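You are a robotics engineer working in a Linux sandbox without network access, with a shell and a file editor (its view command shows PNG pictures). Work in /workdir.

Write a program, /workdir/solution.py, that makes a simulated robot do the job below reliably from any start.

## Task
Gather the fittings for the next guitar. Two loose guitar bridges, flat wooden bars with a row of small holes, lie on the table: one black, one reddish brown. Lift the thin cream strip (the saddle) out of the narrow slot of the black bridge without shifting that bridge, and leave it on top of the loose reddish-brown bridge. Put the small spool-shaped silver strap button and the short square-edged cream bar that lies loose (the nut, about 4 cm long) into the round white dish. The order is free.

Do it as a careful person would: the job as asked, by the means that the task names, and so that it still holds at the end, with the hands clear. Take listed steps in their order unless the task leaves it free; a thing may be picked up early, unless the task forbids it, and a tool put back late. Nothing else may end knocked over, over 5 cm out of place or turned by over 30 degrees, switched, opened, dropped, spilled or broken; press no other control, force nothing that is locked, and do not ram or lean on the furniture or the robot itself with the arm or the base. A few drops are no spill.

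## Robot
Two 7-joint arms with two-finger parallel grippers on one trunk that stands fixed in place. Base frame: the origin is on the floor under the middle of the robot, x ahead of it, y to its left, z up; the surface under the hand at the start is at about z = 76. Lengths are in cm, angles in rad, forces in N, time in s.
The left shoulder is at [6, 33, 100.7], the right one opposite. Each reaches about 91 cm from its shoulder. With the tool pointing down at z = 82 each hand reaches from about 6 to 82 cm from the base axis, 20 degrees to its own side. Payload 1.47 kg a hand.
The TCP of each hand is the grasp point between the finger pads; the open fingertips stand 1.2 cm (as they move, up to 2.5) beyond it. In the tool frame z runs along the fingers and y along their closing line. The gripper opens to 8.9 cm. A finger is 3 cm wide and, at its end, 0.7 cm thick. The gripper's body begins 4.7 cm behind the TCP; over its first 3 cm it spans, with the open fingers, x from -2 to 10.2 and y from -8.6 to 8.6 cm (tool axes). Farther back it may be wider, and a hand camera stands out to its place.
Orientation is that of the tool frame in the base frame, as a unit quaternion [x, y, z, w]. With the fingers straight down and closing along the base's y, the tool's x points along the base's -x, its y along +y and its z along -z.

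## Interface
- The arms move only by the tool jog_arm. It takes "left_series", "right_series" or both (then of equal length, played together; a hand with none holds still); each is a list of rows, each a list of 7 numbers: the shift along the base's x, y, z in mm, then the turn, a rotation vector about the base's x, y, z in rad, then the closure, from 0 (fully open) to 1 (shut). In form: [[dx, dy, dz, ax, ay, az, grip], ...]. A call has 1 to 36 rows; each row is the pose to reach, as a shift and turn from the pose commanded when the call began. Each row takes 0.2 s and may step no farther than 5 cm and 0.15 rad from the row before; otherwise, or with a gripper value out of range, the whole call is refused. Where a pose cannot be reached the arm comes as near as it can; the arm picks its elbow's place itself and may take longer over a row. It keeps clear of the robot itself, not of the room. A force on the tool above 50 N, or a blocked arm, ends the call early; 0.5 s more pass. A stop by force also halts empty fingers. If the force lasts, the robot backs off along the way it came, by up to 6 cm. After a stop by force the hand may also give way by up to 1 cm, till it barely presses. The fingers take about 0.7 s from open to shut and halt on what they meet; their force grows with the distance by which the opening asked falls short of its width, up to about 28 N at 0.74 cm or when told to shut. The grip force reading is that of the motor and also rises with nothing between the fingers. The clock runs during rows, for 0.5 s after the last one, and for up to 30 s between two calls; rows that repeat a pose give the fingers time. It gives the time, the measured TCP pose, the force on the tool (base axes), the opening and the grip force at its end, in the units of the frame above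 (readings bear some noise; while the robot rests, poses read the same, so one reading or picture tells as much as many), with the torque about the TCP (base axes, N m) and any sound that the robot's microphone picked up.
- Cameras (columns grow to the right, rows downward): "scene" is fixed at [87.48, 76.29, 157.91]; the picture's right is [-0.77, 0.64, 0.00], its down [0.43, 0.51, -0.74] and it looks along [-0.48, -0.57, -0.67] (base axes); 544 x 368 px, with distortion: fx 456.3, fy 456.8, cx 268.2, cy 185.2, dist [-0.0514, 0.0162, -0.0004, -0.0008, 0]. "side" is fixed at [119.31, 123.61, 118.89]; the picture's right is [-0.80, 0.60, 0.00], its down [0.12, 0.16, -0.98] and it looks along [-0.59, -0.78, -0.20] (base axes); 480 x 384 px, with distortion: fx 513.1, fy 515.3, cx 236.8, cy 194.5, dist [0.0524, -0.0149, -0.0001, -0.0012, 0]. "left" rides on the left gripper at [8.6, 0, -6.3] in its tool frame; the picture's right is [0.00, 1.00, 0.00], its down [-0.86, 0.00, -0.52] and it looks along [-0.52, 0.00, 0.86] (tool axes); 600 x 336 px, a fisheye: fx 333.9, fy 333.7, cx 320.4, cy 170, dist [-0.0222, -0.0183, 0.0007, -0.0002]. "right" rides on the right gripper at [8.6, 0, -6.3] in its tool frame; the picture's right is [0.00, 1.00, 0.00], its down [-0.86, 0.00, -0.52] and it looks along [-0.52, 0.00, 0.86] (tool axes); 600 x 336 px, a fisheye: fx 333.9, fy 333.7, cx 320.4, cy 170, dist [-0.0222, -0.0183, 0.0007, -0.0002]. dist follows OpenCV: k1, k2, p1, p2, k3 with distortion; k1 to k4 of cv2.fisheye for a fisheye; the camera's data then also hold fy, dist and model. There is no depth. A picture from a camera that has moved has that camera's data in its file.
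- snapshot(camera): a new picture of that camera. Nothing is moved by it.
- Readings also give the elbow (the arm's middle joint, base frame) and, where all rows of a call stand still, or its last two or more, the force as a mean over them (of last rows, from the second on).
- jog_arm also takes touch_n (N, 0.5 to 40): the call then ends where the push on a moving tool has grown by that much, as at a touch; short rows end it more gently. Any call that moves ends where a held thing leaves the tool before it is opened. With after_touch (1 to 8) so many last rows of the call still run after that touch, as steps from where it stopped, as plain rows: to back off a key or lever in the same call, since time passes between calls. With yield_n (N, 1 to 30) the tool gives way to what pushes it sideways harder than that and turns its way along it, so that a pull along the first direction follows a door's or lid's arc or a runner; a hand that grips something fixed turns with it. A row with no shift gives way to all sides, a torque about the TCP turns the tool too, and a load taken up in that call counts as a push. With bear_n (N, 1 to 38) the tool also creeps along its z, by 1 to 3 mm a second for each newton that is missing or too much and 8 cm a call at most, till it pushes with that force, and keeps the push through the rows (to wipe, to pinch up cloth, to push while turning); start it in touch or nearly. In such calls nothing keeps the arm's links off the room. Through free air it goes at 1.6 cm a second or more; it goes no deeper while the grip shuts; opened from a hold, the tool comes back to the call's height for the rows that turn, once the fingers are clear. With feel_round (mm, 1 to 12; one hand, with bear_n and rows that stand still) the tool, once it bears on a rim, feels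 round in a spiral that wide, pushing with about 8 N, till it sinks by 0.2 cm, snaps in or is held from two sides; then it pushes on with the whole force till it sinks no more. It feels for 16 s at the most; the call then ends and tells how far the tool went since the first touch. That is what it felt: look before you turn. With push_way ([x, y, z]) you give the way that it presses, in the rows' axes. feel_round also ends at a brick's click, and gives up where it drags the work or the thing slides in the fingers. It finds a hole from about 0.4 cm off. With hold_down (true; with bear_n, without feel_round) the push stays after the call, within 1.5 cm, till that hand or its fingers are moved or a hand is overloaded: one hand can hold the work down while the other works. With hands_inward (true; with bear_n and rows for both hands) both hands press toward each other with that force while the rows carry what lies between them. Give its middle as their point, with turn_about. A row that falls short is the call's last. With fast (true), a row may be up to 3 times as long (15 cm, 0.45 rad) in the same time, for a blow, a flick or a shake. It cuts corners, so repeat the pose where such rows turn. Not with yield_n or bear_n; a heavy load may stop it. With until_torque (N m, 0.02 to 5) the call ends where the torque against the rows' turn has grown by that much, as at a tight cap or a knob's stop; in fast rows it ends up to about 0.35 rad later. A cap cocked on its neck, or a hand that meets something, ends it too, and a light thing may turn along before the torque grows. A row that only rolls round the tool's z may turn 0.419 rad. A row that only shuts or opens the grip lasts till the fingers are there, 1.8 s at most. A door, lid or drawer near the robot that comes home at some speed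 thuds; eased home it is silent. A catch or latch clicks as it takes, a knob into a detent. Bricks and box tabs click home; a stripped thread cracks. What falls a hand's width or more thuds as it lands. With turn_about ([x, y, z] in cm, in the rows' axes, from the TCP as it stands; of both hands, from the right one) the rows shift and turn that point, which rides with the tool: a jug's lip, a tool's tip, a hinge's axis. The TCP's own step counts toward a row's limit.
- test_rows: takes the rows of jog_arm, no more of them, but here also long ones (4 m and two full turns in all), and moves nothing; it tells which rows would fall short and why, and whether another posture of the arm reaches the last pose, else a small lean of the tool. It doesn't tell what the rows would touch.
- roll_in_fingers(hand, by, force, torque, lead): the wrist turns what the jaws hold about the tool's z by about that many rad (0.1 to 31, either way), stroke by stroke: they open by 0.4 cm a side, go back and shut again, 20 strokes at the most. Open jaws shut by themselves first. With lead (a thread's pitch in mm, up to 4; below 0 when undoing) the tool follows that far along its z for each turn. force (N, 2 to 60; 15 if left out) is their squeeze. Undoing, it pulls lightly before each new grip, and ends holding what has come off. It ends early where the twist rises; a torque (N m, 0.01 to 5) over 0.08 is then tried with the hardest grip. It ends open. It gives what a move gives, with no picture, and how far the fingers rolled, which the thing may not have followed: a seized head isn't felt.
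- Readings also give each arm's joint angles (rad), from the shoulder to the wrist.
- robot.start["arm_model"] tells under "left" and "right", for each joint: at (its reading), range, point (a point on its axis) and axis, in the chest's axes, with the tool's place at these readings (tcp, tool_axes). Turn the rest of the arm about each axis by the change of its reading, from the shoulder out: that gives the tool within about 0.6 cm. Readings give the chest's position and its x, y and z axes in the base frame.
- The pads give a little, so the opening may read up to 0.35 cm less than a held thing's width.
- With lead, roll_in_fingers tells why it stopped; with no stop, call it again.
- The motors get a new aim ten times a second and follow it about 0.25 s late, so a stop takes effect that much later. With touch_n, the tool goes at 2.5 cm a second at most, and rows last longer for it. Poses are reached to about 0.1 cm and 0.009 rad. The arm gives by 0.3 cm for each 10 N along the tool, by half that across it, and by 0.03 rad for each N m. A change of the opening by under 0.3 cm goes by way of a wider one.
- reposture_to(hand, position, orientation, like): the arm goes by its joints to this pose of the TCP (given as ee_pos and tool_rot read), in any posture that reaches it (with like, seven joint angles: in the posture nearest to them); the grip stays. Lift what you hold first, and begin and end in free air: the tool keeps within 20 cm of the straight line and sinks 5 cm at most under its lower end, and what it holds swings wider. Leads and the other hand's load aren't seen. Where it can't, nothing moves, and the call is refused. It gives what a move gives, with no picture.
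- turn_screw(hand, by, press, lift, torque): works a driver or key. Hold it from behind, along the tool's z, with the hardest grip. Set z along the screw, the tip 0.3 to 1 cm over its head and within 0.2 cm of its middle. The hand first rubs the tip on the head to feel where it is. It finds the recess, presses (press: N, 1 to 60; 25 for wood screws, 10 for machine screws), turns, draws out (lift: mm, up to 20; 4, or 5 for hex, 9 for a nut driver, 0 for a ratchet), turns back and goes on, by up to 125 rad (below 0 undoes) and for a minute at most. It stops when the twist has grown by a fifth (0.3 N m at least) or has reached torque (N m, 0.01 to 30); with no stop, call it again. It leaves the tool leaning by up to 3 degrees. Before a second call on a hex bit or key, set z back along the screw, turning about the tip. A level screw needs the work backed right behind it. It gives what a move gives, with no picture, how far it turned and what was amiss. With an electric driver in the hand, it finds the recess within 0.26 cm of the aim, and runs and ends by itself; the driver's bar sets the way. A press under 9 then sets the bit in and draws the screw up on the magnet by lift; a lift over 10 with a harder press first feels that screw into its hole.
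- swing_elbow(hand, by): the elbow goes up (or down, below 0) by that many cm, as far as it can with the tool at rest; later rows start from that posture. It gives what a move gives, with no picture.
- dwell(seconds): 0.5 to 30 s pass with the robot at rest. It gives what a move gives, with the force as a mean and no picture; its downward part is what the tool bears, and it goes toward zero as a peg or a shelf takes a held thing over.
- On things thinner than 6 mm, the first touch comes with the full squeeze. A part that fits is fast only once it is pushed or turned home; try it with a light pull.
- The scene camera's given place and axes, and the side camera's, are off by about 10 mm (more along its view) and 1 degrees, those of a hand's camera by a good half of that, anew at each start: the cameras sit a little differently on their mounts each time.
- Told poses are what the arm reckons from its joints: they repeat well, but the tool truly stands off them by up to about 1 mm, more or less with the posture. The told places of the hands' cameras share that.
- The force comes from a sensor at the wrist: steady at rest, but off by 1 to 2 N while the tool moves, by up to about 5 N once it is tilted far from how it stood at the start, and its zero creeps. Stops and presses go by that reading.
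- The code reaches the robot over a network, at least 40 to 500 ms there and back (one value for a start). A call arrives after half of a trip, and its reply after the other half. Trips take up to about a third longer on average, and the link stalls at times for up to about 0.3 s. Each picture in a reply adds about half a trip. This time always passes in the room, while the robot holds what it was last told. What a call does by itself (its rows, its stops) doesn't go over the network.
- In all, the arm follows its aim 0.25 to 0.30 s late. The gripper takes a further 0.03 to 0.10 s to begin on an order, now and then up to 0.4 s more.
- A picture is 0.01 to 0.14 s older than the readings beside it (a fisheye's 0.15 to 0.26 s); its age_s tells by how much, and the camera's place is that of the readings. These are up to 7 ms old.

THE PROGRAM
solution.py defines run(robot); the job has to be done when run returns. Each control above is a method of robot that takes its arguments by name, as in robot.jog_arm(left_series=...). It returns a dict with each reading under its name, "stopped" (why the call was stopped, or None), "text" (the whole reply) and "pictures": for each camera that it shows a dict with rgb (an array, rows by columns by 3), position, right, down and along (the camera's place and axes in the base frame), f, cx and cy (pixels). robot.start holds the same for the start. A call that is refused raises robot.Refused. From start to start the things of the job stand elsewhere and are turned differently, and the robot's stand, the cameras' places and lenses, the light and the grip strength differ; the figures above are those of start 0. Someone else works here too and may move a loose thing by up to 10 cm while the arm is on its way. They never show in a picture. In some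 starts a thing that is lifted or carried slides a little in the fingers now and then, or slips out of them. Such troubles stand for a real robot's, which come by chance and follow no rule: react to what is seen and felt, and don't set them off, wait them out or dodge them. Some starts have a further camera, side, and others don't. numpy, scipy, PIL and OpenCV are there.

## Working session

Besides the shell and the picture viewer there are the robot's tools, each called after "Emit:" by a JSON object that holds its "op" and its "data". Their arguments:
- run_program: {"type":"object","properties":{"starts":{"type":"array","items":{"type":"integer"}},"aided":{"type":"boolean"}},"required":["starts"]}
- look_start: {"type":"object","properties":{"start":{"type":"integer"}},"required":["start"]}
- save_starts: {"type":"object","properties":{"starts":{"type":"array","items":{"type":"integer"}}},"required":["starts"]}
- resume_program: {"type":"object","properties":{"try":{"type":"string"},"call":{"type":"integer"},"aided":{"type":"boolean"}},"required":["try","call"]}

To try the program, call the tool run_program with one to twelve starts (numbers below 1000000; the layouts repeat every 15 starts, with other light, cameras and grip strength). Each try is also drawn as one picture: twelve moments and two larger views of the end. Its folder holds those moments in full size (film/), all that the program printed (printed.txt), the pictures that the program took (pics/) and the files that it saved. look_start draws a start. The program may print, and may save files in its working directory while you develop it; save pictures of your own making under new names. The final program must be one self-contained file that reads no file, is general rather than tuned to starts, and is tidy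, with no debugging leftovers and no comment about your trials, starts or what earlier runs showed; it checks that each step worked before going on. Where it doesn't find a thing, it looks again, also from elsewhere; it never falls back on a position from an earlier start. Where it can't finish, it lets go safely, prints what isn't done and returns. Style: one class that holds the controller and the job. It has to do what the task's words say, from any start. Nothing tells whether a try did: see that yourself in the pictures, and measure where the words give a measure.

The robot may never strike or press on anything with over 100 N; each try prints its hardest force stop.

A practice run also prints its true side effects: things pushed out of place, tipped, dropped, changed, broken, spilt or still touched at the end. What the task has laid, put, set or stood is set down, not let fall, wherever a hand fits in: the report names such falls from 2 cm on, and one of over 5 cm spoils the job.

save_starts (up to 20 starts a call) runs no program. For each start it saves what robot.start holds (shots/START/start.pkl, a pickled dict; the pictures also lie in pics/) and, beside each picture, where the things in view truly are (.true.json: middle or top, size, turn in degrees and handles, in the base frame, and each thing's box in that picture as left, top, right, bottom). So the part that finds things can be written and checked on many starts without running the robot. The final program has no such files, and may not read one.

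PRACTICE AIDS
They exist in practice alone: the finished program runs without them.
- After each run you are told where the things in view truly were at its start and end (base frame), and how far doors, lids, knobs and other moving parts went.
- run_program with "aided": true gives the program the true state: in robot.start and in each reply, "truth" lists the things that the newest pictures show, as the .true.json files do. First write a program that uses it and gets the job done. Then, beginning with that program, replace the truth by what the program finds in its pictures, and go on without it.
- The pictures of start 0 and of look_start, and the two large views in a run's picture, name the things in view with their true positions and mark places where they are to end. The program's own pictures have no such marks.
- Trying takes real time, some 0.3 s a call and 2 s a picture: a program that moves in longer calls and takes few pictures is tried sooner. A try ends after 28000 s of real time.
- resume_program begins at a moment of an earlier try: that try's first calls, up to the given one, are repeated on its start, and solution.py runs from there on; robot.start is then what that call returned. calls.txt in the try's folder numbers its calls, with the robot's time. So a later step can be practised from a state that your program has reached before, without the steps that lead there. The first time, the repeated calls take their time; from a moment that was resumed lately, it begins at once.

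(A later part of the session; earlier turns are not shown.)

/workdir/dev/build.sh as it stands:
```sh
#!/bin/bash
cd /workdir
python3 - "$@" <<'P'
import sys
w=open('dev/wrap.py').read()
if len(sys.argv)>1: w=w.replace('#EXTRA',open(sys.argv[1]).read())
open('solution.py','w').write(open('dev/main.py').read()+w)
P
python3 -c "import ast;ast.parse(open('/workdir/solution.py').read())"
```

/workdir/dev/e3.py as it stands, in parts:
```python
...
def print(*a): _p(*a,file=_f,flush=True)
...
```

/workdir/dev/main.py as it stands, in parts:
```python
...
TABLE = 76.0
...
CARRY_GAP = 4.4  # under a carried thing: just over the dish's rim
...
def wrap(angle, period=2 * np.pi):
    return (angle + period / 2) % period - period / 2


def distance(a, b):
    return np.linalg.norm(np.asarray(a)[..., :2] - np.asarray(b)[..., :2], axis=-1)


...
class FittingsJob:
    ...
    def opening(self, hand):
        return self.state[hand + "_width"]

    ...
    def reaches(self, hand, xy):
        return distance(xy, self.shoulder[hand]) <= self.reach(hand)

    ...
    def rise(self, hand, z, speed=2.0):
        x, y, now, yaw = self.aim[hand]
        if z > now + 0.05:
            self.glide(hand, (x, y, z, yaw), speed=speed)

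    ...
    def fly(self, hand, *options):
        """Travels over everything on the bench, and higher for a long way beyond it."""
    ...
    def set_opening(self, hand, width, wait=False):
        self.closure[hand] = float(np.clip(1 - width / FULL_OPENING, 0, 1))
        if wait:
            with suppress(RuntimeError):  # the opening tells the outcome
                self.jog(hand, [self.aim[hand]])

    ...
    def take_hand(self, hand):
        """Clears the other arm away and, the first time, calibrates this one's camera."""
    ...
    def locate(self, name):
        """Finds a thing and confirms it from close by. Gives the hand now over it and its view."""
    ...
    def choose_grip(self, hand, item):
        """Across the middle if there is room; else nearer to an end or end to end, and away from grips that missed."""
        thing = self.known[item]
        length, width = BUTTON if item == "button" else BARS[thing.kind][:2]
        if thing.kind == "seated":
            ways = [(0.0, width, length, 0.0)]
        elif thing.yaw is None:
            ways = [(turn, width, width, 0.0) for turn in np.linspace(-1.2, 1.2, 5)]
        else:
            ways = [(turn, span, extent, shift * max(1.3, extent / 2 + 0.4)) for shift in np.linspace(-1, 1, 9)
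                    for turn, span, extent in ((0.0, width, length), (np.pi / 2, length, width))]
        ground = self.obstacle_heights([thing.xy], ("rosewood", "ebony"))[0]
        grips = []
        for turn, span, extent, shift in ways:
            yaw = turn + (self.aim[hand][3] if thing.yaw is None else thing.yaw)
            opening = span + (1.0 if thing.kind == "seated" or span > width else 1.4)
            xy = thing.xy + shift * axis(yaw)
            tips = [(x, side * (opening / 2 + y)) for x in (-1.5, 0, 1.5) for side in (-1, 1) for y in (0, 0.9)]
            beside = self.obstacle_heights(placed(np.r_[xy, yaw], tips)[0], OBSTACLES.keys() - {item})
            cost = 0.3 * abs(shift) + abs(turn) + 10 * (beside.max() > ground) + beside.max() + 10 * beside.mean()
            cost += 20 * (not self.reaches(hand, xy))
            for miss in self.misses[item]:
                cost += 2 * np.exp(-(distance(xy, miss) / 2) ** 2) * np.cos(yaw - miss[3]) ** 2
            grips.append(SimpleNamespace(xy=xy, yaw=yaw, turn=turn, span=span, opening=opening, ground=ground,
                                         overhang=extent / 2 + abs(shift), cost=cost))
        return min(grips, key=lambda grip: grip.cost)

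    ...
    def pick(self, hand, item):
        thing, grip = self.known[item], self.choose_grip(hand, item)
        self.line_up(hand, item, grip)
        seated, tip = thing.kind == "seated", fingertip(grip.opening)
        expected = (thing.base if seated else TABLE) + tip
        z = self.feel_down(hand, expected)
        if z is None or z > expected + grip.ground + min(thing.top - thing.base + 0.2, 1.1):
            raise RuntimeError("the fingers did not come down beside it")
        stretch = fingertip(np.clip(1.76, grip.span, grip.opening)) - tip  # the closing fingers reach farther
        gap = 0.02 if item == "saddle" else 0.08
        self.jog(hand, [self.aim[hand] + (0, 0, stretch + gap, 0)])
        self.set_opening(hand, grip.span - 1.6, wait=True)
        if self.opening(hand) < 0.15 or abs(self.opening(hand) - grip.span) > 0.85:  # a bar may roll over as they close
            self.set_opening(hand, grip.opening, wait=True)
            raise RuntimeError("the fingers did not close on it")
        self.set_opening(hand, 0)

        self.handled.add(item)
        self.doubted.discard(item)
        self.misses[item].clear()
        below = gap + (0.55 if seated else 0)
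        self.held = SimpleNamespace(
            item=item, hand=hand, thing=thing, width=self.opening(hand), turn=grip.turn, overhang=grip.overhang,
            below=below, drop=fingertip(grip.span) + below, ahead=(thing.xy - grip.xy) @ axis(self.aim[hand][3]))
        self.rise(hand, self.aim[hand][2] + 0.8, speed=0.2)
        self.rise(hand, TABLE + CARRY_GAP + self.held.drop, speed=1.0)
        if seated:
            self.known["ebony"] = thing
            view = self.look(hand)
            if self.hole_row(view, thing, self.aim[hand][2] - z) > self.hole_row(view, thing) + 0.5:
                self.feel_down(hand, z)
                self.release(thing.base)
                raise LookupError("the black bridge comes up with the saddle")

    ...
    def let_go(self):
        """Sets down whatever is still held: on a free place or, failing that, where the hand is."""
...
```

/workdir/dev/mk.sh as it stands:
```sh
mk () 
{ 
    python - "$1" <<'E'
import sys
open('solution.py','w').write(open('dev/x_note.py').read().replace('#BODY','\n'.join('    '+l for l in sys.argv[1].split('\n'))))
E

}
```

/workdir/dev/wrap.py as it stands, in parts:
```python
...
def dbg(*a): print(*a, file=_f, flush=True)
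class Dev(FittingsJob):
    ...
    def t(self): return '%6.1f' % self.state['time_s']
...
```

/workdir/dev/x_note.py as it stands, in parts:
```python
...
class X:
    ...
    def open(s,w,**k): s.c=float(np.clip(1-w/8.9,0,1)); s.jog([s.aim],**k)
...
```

```bash
cd /workdir; . dev/mk.sh
mk "def trial(tag,w0,w1,turn=0):
    x.over(w0,turn=turn); x.touch(); x.dz(tip(max(1.76,w1)) - tip(w0)+0.02 if w0>2 else 0.02); x.open(w1); x.jog([x.aim]*2); x.say(tag+' closed')
    x.dz(0.6,0.15); x.say(tag+' lifted',1)
    if x.T['s']['centre'][2]>76.7:
        x.open(0); x.dz(0.3); x.say(tag+' squeezed',1)
    x.touch(); x.open(w0); x.dz(2.5); x.say(tag+' after',1)
trial('across .8',1.5,0.8)
trial('ends 7.05',8.2,7.05,np.pi/2)
trial('across .7',1.5,0.7)
trial('ends 6.8',8.2,6.8,np.pi/2)"
```

```text
(no output)
```

Emit:
{"op": "resume_program", "data": {"try": "023_start156000", "call": 108, "aided": true}}

```text
start 156000: the program ran to its end; ended at 271 s after 52 calls; force stops 0; side effects: none; picture: runs/026_start156000/film.png
truly, at the start (base frame, cm): bone saddle middle [74.2, 20.3, 77.1], turned -33.0 degrees; rosewood bridge middle [52.4, -10.7, 76.4], turned 109.0 degrees; strap button middle [35.8, 1.4, 76.7], turned 110.0 degrees; glue dish middle [63.2, -6.0, 77.7], turned 69.0 degrees; bone nut middle [43.5, -24.6, 76.3], turned -98.0 degrees; ebony bridge middle [73.9, 19.7, 76.7], turned -33.0 degrees; notebook cover middle [69.0, 62.9, 77.0], turned to -0.0 degrees (shut 0.0, open 170.0); black notebook middle [69.0, 62.9, 76.5], turned 8.0 degrees
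truly, at the end (base frame, cm): bone saddle middle [65.9, 7.9, 76.2], turned -40.0 degrees; rosewood bridge middle [52.4, -10.7, 76.4], turned 109.0 degrees; strap button middle [62.6, -6.2, 77.5], turned 94.0 degrees; glue dish middle [63.2, -6.0, 77.7], turned 69.0 degrees; bone nut middle [64.3, -6.1, 77.1], turned -87.0 degrees; ebony bridge middle [73.9, 19.7, 76.7], turned -33.0 degrees; paper note middle [69.7, 7.5, 76.2], its own corners [[67.4, 2.3, 76.0], [74.6, 4.7, 76.1], [71.9, 12.8, 76.5], [64.7, 10.4, 76.0]], 100% lying open; pebble middle [75.1, 9.7, 76.9], turned 50.0 degrees; bridge pin middle [79.0, 9.7, 76.6], turned 25.0 degrees; pebble middle [81.8, 11.9, 76.9], turned 0.0 degrees; bridge pin middle [84.8, 11.2, 76.6], turned 12.0 degrees; paper note middle [84.0, -2.0, 76.1], its own corners [[81.9, -8.2, 76.0], [90.3, -3.7, 76.1], [86.1, 4.2, 76.0], [77.7, -0.2, 76.1]], 100% lying open; paper note middle [93.4, -1.7, 76.1], its own corners [[95.0, -6.9, 76.0], [98.5, -0.2, 76.0], [91.8, 3.4, 76.0], [88.3, -3.3, 76.0]], 100% lying open; pebble middle [94.8, 0.6, 76.8], turned 10.0 degrees; moisture meter key middle [71.6, -70.4, 78.2], slid to -0.0 (shut 0.0, open 0.2); moisture meter middle [72.1, -68.5, 77.1], turned 75.0 degrees
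truly, parts that move: notebook cover turns from 0 (shut) to 170 (open) degrees: -0 at the start, -0 to -0 on the way, -0 at the end; moisture meter key slides from 0 (shut) to 2 (open) mm: -0 at the start, -0 to -0 on the way, -0 at the end
start tipz 8.31 w 2.49 Fz 0.0 | saddle [67.7, 10.2, 76.3] -59.0 84 note [69.7, 8.3, 76.2]
across .8 closed tipz 0.39 w 0.72 Fz 1.8 | saddle [67.6, 10.1, 76.3] -61.0 82 note [69.8, 8.3, 76.2]
across .8 lifted tipz 1.00 w 0.72 Fz 0.3 | saddle [67.6, 10.1, 76.3] -61.0 84 note [69.8, 8.3, 76.2]
across .8 after tipz 2.91 w 1.53 Fz 0.1 | saddle [67.0, 9.8, 76.3] -56.0 86 note [69.7, 8.2, 76.2]
ends 7.05 closed tipz 0.25 w 7.2 Fz 0.2 | saddle [67.0, 9.8, 76.3] -56.0 84 note [69.7, 8.2, 76.2]
ends 7.05 lifted tipz 0.82 w 7.2 Fz -0.1 | saddle [67.0, 9.8, 76.9] -56.0 84 note [69.7, 8.2, 76.2]
ends 7.05 squeezed tipz 1.15 w 7.2 Fz 0.0 | saddle [67.0, 9.8, 77.2] -56.0 84 note [69.7, 8.2, 76.2]
ends 7.05 after tipz 3.03 w 8.19 Fz -0.3 | saddle [67.0, 9.8, 76.3] -56.0 85 note [69.7, 8.2, 76.2]
across .7 closed tipz 0.38 w 0.63 Fz 0.2 | saddle [67.0, 9.8, 76.3] -57.0 83 note [69.7, 8.2, 76.2]
across .7 lifted tipz 0.96 w 0.63 Fz 0.2 | saddle [67.0, 9.8, 76.3] -56.0 85 note [69.7, 8.2, 76.2]
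across .7 after tipz 2.76 w 1.44 Fz 0.1 | saddle [66.8, 9.6, 76.3] -58.0 86 note [69.7, 8.2, 76.2]
ends 6.8 closed tipz 0.14 w 6.87 Fz 0.1 | saddle [66.7, 9.7, 76.3] -58.0 85 note [69.7, 8.3, 76.2]
ends 6.8 lifted tipz 0.69 w 6.87 Fz -0.2 | saddle [66.7, 9.7, 76.9] -58.0 85 note [69.7, 8.3, 76.2]
ends 6.8 squeezed tipz 0.46 w 0.0 Fz 0.3 | saddle [65.9, 9.3, 76.2] -37.0 89 note [69.6, 8.3, 76.2]
ends 6.8 after tipz 3.76 w 8.19 Fz -0.1 | saddle [65.9, 7.9, 76.2] -40.0 89 note [69.7, 7.5, 76.2]
```

```bash
cd /workdir; python - <<'E'
s=open('dev/main.py').read()
def rep(a,b):
    global s
    assert s.count(a)==1,(a,s.count(a)); s=s.replace(a,b)
rep('''        """Across the middle if there is room; else nearer to an end or end to end, and away from grips that missed."""
        thing = self.known[item]
''','''        """Across the middle if there is room; else nearer to an end or end to end, and away from grips that missed.

        A flat strip that may lie on paper is best taken end to end, and gently, or the fingers ride over it.
        """
        thing = self.known[item]
        gentle = thing.kind == "flat" and thing.on_wood < 0.5
''')
rep('''            cost = 0.3 * abs(shift) + abs(turn) + 10 * (beside.max() > ground) + beside.max() + 10 * beside.mean()
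            cost += 20 * (not self.reaches(hand, xy))
''','''            cost = 0.3 * abs(shift) + abs(turn - gentle * np.pi / 2) + 20 * (not self.reaches(hand, xy))
            cost += 10 * (beside.max() > ground) + beside.max() + 10 * beside.mean()
''')
rep("overhang=extent / 2 + abs(shift), cost=cost))","overhang=extent / 2 + abs(shift), gentle=gentle, cost=cost))")
rep('''        if z is None or z > expected + grip.ground + min(thing.top - thing.base + 0.2, 1.1):
''','''        leeway = 0.8 if grip.gentle else min(thing.top - thing.base + 0.2, 1.1)
        if z is None or z > expected + grip.ground + leeway:
''')
rep('''        self.set_opening(hand, grip.span - 1.6, wait=True)
        if self.opening(hand) < 0.15 or abs(self.opening(hand) - grip.span) > 0.85:  # a bar may roll over as they close
            self.set_opening(hand, grip.opening, wait=True)
            raise RuntimeError("the fingers did not close on it")
        self.set_opening(hand, 0)
''','''        squeeze, tolerance = (0.3, 0.2) if grip.gentle else (1.6, 0.85)  # a firm squeeze may roll a bar over
        self.set_opening(hand, grip.span - squeeze, wait=True)
        if self.opening(hand) < 0.15 or abs(self.opening(hand) - grip.span) > tolerance:
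            self.set_opening(hand, grip.opening, wait=True)
            raise RuntimeError("the fingers did not close on it")
''')
rep('''        self.rise(hand, self.aim[hand][2] + 0.8, speed=0.2)
''','''        self.rise(hand, self.aim[hand][2] + 0.8, speed=0.2)
        self.set_opening(hand, 0)
''')
open('dev/main.py','w').write(s)
E
cat > dev/x_paper.py <<'E'
class Dev(Dev):
    def choose_grip(self,hand,item):
        g=super().choose_grip(hand,item); t=self.T['bone saddle']; k=self.known[item]
        dbg('GRIP',k.kind,'wood %.2f'%k.on_wood,'gentle',g.gentle,'turn %.1f'%g.turn,'shift %.1f'%distance(g.xy,k.xy),'| z',t['centre'][2],'tilt',t['tilt'],'err %.2f'%distance(k.xy,t['centre'])); return g
    def run(self):
        h='left'; self.take_hand(h); self.locate('rosewood')
        self.locate('saddle'); self.pick(h,'saddle')
        slot=self.known['ebony'].xy; spot=slot+(-6,-11)
        rng=np.random.default_rng(int(self.robot.start['pictures']['right']['f']*100)); out=[]
        for k in range(5):
            xy=spot+rng.uniform(-2.5,2.5,2); held=self.held
            yaw=self.aim[h][3]+wrap(-0.6-rng.uniform(0,1.4)-held.turn-self.aim[h][3],np.pi)
            try: self.fly(h,np.r_[xy,TABLE+CARRY_GAP+held.drop,yaw],np.r_[xy,TABLE+CARRY_GAP+held.drop,yaw+np.pi])
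            except RuntimeError as e: dbg('fly',e)
            if self.held:
                self.held=None; self.set_opening(h,held.width+1.5,wait=True)
                self.known['saddle']=SimpleNamespace(kind='lost',xy=self.aim[h][:2],yaw=None,top=TABLE+.5,score=0)
            dbg('DROPPED'); self.guesses=lambda name:[self.known[name]]
            for n in range(1,9):
                try:
                    self.locate('saddle'); self.pick(h,'saddle'); break
                except (RuntimeError,self.robot.Refused) as e:
                    if self.held: break
                except LookupError: n=-n; break
            out.append(n if self.held else 'FAIL%d'%n)
            if not self.held: break
        print('attempts',out)
        if self.held: self.let_go()
E
bash dev/build.sh dev/x_paper.py
```

```text
(no output)
```

Emit:
{"op": "run_program", "data": {"starts": [32,33,42,47,36,46], "aided": true}}

```text
start 32: the program ran to its end; ended at 317 s after 183 calls; force stops 0; side effects: none; picture: runs/027_start32/film.png
truly, at the start (base frame, cm): bone saddle middle [69.2, 20.3, 77.1], turned -33.0 degrees; rosewood bridge middle [39.3, 8.5, 76.4], turned 166.0 degrees; strap button middle [40.9, -7.4, 76.7], turned 60.0 degrees; glue dish middle [33.5, -24.8, 77.7], turned -174.0 degrees; bone nut middle [48.0, -27.5, 76.3], turned -103.0 degrees; ebony bridge middle [68.9, 19.7, 76.7], turned -33.0 degrees; notebook cover middle [64.0, 62.9, 77.0], turned to -0.0 degrees (shut 0.0, open 170.0); black notebook middle [64.0, 62.9, 76.5], turned 8.0 degrees
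truly, at the end (base frame, cm): bone saddle middle [52.1, 0.1, 76.4], turned -94.0 degrees; rosewood bridge middle [39.3, 8.5, 76.4], turned 166.0 degrees; strap button middle [40.9, -7.4, 76.7], turned 60.0 degrees; glue dish middle [33.5, -24.8, 77.7], turned -174.0 degrees; bone nut middle [48.0, -27.5, 76.3], turned -103.0 degrees; ebony bridge middle [68.9, 19.7, 76.7], turned -33.0 degrees; paper note middle [64.6, 8.2, 76.2], its own corners [[62.4, 2.9, 76.0], [69.6, 5.5, 76.2], [66.7, 13.5, 76.3], [59.6, 11.0, 76.0]], 100% lying open; pebble middle [70.1, 9.7, 76.9], turned 50.0 degrees; bridge pin middle [74.0, 9.7, 76.6], turned 25.0 degrees; paper note middle [79.0, -2.0, 76.1], its own corners [[76.9, -8.2, 76.0], [85.3, -3.7, 76.1], [81.1, 4.2, 76.0], [72.7, -0.2, 76.1]], 100% lying open; pebble middle [76.8, 11.9, 76.9], turned 0.0 degrees; bridge pin middle [79.8, 11.2, 76.6], turned 12.0 degrees; moisture meter key middle [66.6, -70.4, 78.2], slid to -0.0 (shut 0.0, open 0.2); moisture meter middle [67.1, -68.5, 77.1], turned 75.0 degrees; glue brush middle [63.5, -49.0, 76.8], turned 92.0 degrees; paper note middle [88.4, -1.7, 76.1], its own corners [[90.0, -6.9, 76.0], [93.5, -0.2, 76.0], [86.8, 3.4, 76.0], [83.3, -3.3, 76.0]], 100% lying open
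truly, parts that move: notebook cover turns from 0 (shut) to 170 (open) degrees: -0 at the start, -0 to -0 on the way, -0 at the end; moisture meter key slides from 0 (shut) to 2 (open) mm: -0 at the start, -0 to -0 on the way, -0 at the end
attempts [1, 5, 2, 1, 1]

start 33: the program ran to its end; ended at 419 s after 236 calls; force stops 0; side effects: none; picture: runs/027_start33/film.png
truly, at the start (base frame, cm): bone saddle middle [74.2, 15.3, 77.1], turned -33.0 degrees; rosewood bridge middle [50.6, 2.9, 76.4], turned 16.0 degrees; strap button middle [42.0, -29.0, 76.7], turned -100.0 degrees; glue dish middle [55.0, -27.3, 77.7], turned 33.0 degrees; bone nut middle [60.7, -18.8, 76.3], turned 59.0 degrees; ebony bridge middle [73.9, 14.7, 76.7], turned -33.0 degrees; notebook cover middle [69.0, 57.9, 77.0], turned to -0.0 degrees (shut 0.0, open 170.0); black notebook middle [69.0, 57.9, 76.5], turned 8.0 degrees
truly, at the end (base frame, cm): bone saddle middle [66.1, 3.4, 76.1], turned -108.0 degrees; rosewood bridge middle [50.6, 2.9, 76.4], turned 16.0 degrees; strap button middle [42.0, -29.0, 76.7], turned -100.0 degrees; glue dish middle [55.0, -27.3, 77.7], turned 33.0 degrees; bone nut middle [60.7, -18.8, 76.3], turned 59.0 degrees; ebony bridge middle [73.9, 14.8, 76.7], turned -33.0 degrees; paper note middle [70.0, 1.7, 76.2], its own corners [[69.0, -3.9, 76.0], [75.4, 0.0, 76.1], [71.0, 7.3, 76.3], [64.5, 3.3, 76.4]], 100% lying open; pebble middle [75.1, 4.7, 76.9], turned 50.0 degrees; bridge pin middle [79.0, 4.7, 76.6], turned 25.0 degrees; pebble middle [81.8, 6.9, 76.9], turned 0.0 degrees; bridge pin middle [84.8, 6.2, 76.6], turned 12.0 degrees; paper note middle [84.0, -7.0, 76.1], its own corners [[81.9,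 -13.2, 76.0], [90.3, -8.7, 76.1], [86.1, -0.8, 76.0], [77.7, -5.2, 76.1]], 100% lying open; paper note middle [93.4, -6.7, 76.1], its own corners [[95.0, -11.9, 76.0], [98.5, -5.2, 76.0], [91.8, -1.6, 76.0], [88.3, -8.3, 76.0]], 100% lying open; pebble middle [94.8, -4.4, 76.8], turned 10.0 degrees; glue brush middle [68.5, -54.0, 76.8], turned 92.0 degrees; moisture meter key middle [71.6, -75.4, 78.2], slid to -0.0 (shut 0.0, open 0.2)
truly, parts that move: notebook cover turns from 0 (shut) to 170 (open) degrees: -0 at the start, -0 to -0 on the way, -0 at the end; moisture meter key slides from 0 (shut) to 2 (open) mm: -0 at the start, -0 to -0 on the way, -0 at the end
attempts [1, 2, 4, 'FAIL-7']

start 42: the program ran to its end; ended at 109 s after 65 calls; force stops 0; side effects: none; picture: runs/027_start42/film.png
truly, at the start (base frame, cm): bone saddle middle [69.2, 10.3, 77.1], turned -33.0 degrees; rosewood bridge middle [31.6, -6.6, 76.4], turned -76.0 degrees; strap button middle [46.6, -11.0, 76.7], turned -128.0 degrees; glue dish middle [54.4, -28.5, 77.7], turned -68.0 degrees; bone nut middle [34.4, -37.7, 76.3], turned -53.0 degrees; ebony bridge middle [68.9, 9.7, 76.7], turned -33.0 degrees; notebook cover middle [64.0, 52.9, 77.0], turned to -0.0 degrees (shut 0.0, open 170.0); black notebook middle [64.0, 52.9, 76.5], turned 8.0 degrees
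truly, at the end (base frame, cm): bone saddle middle [64.3, -0.4, 76.7], turned -66.0 degrees; rosewood bridge middle [31.6, -6.6, 76.4], turned -76.0 degrees; strap button middle [46.6, -11.0, 76.7], turned -128.0 degrees; glue dish middle [54.4, -28.5, 77.7], turned -68.0 degrees; bone nut middle [34.4, -37.7, 76.3], turned -53.0 degrees; ebony bridge middle [68.9, 9.8, 76.7], turned -34.0 degrees; paper note middle [64.8, -1.7, 76.2], its own corners [[62.8, -7.1, 76.0], [69.9, -4.3, 76.2], [66.7, 3.6, 76.3], [59.6, 0.8, 76.2]], 100% lying open; pebble middle [70.1, -0.3, 76.9], turned 50.0 degrees; bridge pin middle [74.0, -0.3, 76.6], turned 25.0 degrees; pebble middle [76.8, 1.9, 76.9], turned 0.0 degrees; bridge pin middle [79.8, 1.2, 76.6], turned 12.0 degrees; glue brush middle [63.5, -59.0, 76.8], turned 92.0 degrees; paper note middle [79.0, -12.0, 76.1], its own corners [[76.9, -18.2, 76.0], [85.3, -13.7, 76.1], [81.1, -5.8, 76.0], [72.7, -10.2, 76.1]], 100% lying open; moisture meter key middle [66.6, -80.4, 78.2], slid to -0.0 (shut 0.0, open 0.2); moisture meter middle [67.1, -78.5, 77.1], turned 75.0 degrees; beeswax block middle [77.0, -74.0, 77.0], turned 60.0 degrees
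truly, parts that move: notebook cover turns from 0 (shut) to 170 (open) degrees: -0 at the start, -0 to -0 on the way, -0 at the end; moisture meter key slides from 0 (shut) to 2 (open) mm: -0 at the start, -0 to -0 on the way, -0 at the end
attempts [1, 'FAIL-1']

start 47: the program ran to its end; ended at 265 s after 133 calls; force stops 0; side effects: none; picture: runs/027_start47/film.png
truly, at the start (base frame, cm): bone saddle middle [69.2, 20.3, 77.1], turned -33.0 degrees; rosewood bridge middle [39.3, 8.5, 76.4], turned 166.0 degrees; strap button middle [40.9, -7.4, 76.7], turned 60.0 degrees; glue dish middle [33.5, -24.8, 77.7], turned -174.0 degrees; bone nut middle [48.0, -27.5, 76.3], turned -103.0 degrees; ebony bridge middle [68.9, 19.7, 76.7], turned -33.0 degrees; paper note middle [64.8, 8.3, 76.2], its own corners [[62.8, 2.9, 76.0], [69.9, 5.8, 76.1], [66.7, 13.6, 76.3], [59.6, 10.8, 76.0]], 100% lying open; pebble middle [70.1, 9.7, 76.9], turned 50.0 degrees; bridge pin middle [74.0, 9.7, 76.6], turned 25.0 degrees; pebble middle [76.8, 11.9, 76.9], turned 0.0 degrees
truly, at the end (base frame, cm): bone saddle middle [52.0, -0.2, 76.4], turned -88.0 degrees; rosewood bridge middle [39.3, 8.5, 76.4], turned 166.0 degrees; strap button middle [40.9, -7.4, 76.7], turned 60.0 degrees; glue dish middle [33.5, -24.8, 77.7], turned -174.0 degrees; bone nut middle [48.0, -27.5, 76.3], turned -103.0 degrees; ebony bridge middle [68.9, 19.7, 76.7], turned -33.0 degrees; paper note middle [64.7, 8.1, 76.2], its own corners [[63.2, 2.6, 76.0], [70.0, 6.0, 76.2], [66.2, 13.6, 76.3], [59.4, 10.2, 76.0]], 100% lying open; pebble middle [70.1, 9.7, 76.9], turned 50.0 degrees; bridge pin middle [74.0, 9.7, 76.6], turned 25.0 degrees; paper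 note middle [79.0, -2.0, 76.1], its own corners [[76.9, -8.2, 76.0], [85.3, -3.7, 76.1], [81.1, 4.2, 76.0], [72.7, -0.2, 76.1]], 100% lying open; pebble middle [76.8, 11.9, 76.9], turned 0.0 degrees; bridge pin middle [79.8, 11.2, 76.6], turned 12.0 degrees; moisture meter key middle [66.6, -70.4, 78.2], slid to -0.0 (shut 0.0, open 0.2); moisture meter middle [67.1, -68.5, 77.1], turned 75.0 degrees; glue brush middle [63.5, -49.0, 76.8], turned 92.0 degrees; paper note middle [88.4, -1.7, 76.1], its own corners [[90.0, -6.9, 76.0], [93.5, -0.2, 76.0], [86.8, 3.4, 76.0], [83.3, -3.3, 76.0]], 100% lying open
truly, parts that move: moisture meter key slides from 0 (shut) to 2 (open) mm: -0 at the start, -0 to -0 on the way, -0 at the end
attempts [1, 1, 1, 1, 1]

start 36: the program ran to its end; ended at 407 s after 205 calls; force stops 0; side effects: none; picture: runs/027_start36/film.png
truly, at the start (base frame, cm): bone saddle middle [74.2, 20.3, 77.1], turned -33.0 degrees; rosewood bridge middle [48.6, 5.7, 76.4], turned -80.0 degrees; strap button middle [41.5, 8.6, 76.7], turned 95.0 degrees; glue dish middle [57.8, -12.1, 77.7], turned -139.0 degrees; bone nut middle [40.0, -8.7, 76.3], turned -31.0 degrees; ebony bridge middle [73.9, 19.7, 76.7], turned -33.0 degrees; paper note middle [69.8, 8.3, 76.2], its own corners [[67.8, 2.9, 76.0], [74.9, 5.8, 76.1], [71.7, 13.6, 76.3], [64.6, 10.8, 76.0]], 100% lying open
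truly, at the end (base frame, cm): bone saddle middle [66.3, 8.1, 76.2], turned -50.0 degrees; rosewood bridge middle [48.6, 5.7, 76.4], turned -80.0 degrees; strap button middle [41.5, 8.6, 76.7], turned 95.0 degrees; glue dish middle [57.8, -12.1, 77.7], turned -139.0 degrees; bone nut middle [40.0, -8.7, 76.3], turned -31.0 degrees; ebony bridge middle [73.9, 19.7, 76.7], turned -33.0 degrees; paper note middle [69.1, 7.9, 76.2], its own corners [[67.1, 2.6, 76.0], [74.2, 5.3, 76.1], [71.0, 13.2, 76.3], [64.0, 10.5, 76.0]], 100% lying open; pebble middle [75.1, 9.7, 76.9], turned 50.0 degrees; bridge pin middle [79.0, 9.7, 76.6], turned 25.0 degrees; pebble middle [81.8, 11.9, 76.9], turned 0.0 degrees; bridge pin middle [84.8, 11.2, 76.6], turned 12.0 degrees; paper note middle [84.0, -2.0, 76.1], its own corners [[81.9, -8.2, 76.0], [90.3, -3.7, 76.1], [86.1, 4.2, 76.0], [77.7, -0.2, 76.1]], 100% lying open; paper note middle [93.4, -1.7, 76.1], its own corners [[95.0, -6.9, 76.0], [98.5, -0.2, 76.0], [91.8, 3.4, 76.0], [88.3, -3.3, 76.0]], 100% lying open; pebble middle [94.8, 0.6, 76.8], turned 10.0 degrees; moisture meter key middle [71.6, -70.4, 78.2], slid to -0.0 (shut 0.0, open 0.2); moisture meter middle [72.1, -68.5, 77.1], turned 75.0 degrees
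truly, parts that move: moisture meter key slides from 0 (shut) to 2 (open) mm: -0 at the start, -0 to -0 on the way, -0 at the end
attempts [1, 1, 1, 1, 'FAIL8']

start 46: the program ran to its end; ended at 242 s after 133 calls; force stops 0; side effects: none; picture: runs/027_start46/film.png
truly, at the start (base frame, cm): bone saddle middle [69.2, 10.3, 77.1], turned -33.0 degrees; rosewood bridge middle [35.8, -19.1, 76.4], turned -112.0 degrees; strap button middle [38.4, -2.6, 76.7], turned 70.0 degrees; glue dish middle [46.1, -25.8, 77.7], turned 178.0 degrees; bone nut middle [32.1, -0.5, 76.3], turned 138.0 degrees; ebony bridge middle [68.9, 9.7, 76.7], turned -33.0 degrees; paper note middle [64.8, -1.7, 76.2], its own corners [[62.8, -7.1, 76.0], [69.9, -4.2, 76.1], [66.7, 3.6, 76.3], [59.6, 0.8, 76.0]], 100% lying open; pebble middle [70.1, -0.3, 76.9], turned 50.0 degrees; bridge pin middle [74.0, -0.3, 76.6], turned 25.0 degrees; pebble middle [76.8, 1.9, 76.9], turned 0.0 degrees
truly, at the end (base frame, cm): bone saddle middle [52.9, -4.2, 76.4], turned 85.0 degrees; rosewood bridge middle [35.8, -19.1, 76.4], turned -112.0 degrees; strap button middle [38.4, -2.6, 76.7], turned 70.0 degrees; glue dish middle [46.1, -25.8, 77.7], turned 178.0 degrees; bone nut middle [32.1, -0.5, 76.3], turned 138.0 degrees; ebony bridge middle [68.8, 9.7, 76.7], turned -33.0 degrees; paper note middle [64.8, -1.8, 76.2], its own corners [[63.5, -7.4, 76.0], [70.1, -3.7, 76.2], [66.1, 3.7, 76.3], [59.4, 0.1, 76.0]], 100% lying open; pebble middle [70.1, -0.3, 76.9], turned 50.0 degrees; bridge pin middle [74.0, -0.3, 76.6], turned 25.0 degrees; pebble middle [76.8, 1.9, 76.9], turned 0.0 degrees; paper note middle [79.0, -12.0, 76.1], its own corners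 [[76.9, -18.2, 76.0], [85.3, -13.7, 76.1], [81.1, -5.8, 76.0], [72.7, -10.2, 76.1]], 100% lying open; bridge pin middle [79.8, 1.2, 76.6], turned 12.0 degrees; glue brush middle [63.5, -59.0, 76.8], turned 92.0 degrees; moisture meter key middle [66.6, -80.4, 78.2], slid to -0.0 (shut 0.0, open 0.2); moisture meter middle [67.1, -78.5, 77.1], turned 75.0 degrees; paper note middle [88.4, -11.7, 76.1], its own corners [[90.0, -16.9, 76.0], [93.5, -10.2, 76.0], [86.8, -6.6, 76.0], [83.3, -13.3, 76.0]], 100% lying open
truly, parts that move: moisture meter key slides from 0 (shut) to 2 (open) mm: -0 at the start, -0 to -0 on the way, -0 at the end
attempts [1, 1, 1, 1, 1]
```

```bash
cd /workdir && ls dev runs | head -100 && wc -l dev/main.py && diff dev/main_v4.py dev/main.py
```

```text
dev:
base.py
build.sh
c1.py
c2.py
c3.py
c4.py
data.py
det.py
e1.py
e2.py
e3.py
fix.pkl
main.py
main_v1.py
main_v2.py
main_v3.py
main_v4.py
mk.sh
mont.py
off.py
pics.py
show.py
sum.py
t1.py
t10.py
t11.py
t12.py
t13.py
t14.py
t15.py
t16.py
t17.py
t18.py
t2.py
t3.py
t4.py
t5.py
t6.py
t7.py
t8.py
t9.py
vis.py
wrap.py
x_drop.py
x_flat.py
x_note.py
x_paper.py
x_relay.py

runs:
002_start0
003_start0
004_start1
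004_start14
004_start4
005_start10
005_start11
005_start12
005_start13
005_start15
005_start2
005_start3
005_start5
005_start6
005_start7
005_start8
005_start9
006_start0
007_start16
007_start17
007_start18
007_start19
007_start20
007_start21
007_start22
007_start28
008_start23
008_start24
008_start25
008_start26
008_start27
008_start29
008_start7
009_start30
009_start31
009_start33
009_start36
009_start39
009_start43
010_start30
010_start31
010_start33
010_start36
010_start38
010_start43
011_start32
011_start33
011_start34
011_start35
1101 dev/main.py
867c867,870
<         """Across the middle if there is room; else nearer to an end or end to end, and away from grips that missed."""
---
>         """Across the middle if there is room; else nearer to an end or end to end, and away from grips that missed.
> 
>         A flat strip that may lie on paper is best taken end to end, and gently, or the fingers ride over it.
>         """
868a872
>         gentle = thing.kind == "flat" and thing.on_wood < 0.5
885,886c889,890
<             cost = 0.3 * abs(shift) + abs(turn) + 10 * (beside.max() > ground) + beside.max() + 10 * beside.mean()
<             cost += 20 * (not self.reaches(hand, xy))
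---
>             cost = 0.3 * abs(shift) + abs(turn - gentle * np.pi / 2) + 20 * (not self.reaches(hand, xy))
>             cost += 10 * (beside.max() > ground) + beside.max() + 10 * beside.mean()
890c894
<                                          overhang=extent / 2 + abs(shift), cost=cost))
---
>                                          overhang=extent / 2 + abs(shift), gentle=gentle, cost=cost))
923c927,928
<         if z is None or z > expected + grip.ground + min(thing.top - thing.base + 0.2, 1.1):
---
>         leeway = 0.8 if grip.gentle else min(thing.top - thing.base + 0.2, 1.1)
>         if z is None or z > expected + grip.ground + leeway:
928,929c933,935
<         self.set_opening(hand, grip.span - 1.6, wait=True)
<         if self.opening(hand) < 0.15 or abs(self.opening(hand) - grip.span) > 0.85:  # a bar may roll over as they close
---
>         squeeze, tolerance = (0.3, 0.2) if grip.gentle else (1.6, 0.85)  # a firm squeeze may roll a bar over
>         self.set_opening(hand, grip.span - squeeze, wait=True)
>         if self.opening(hand) < 0.15 or abs(self.opening(hand) - grip.span) > tolerance:
932d937
<         self.set_opening(hand, 0)
941a947
>         self.set_opening(hand, 0)
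```

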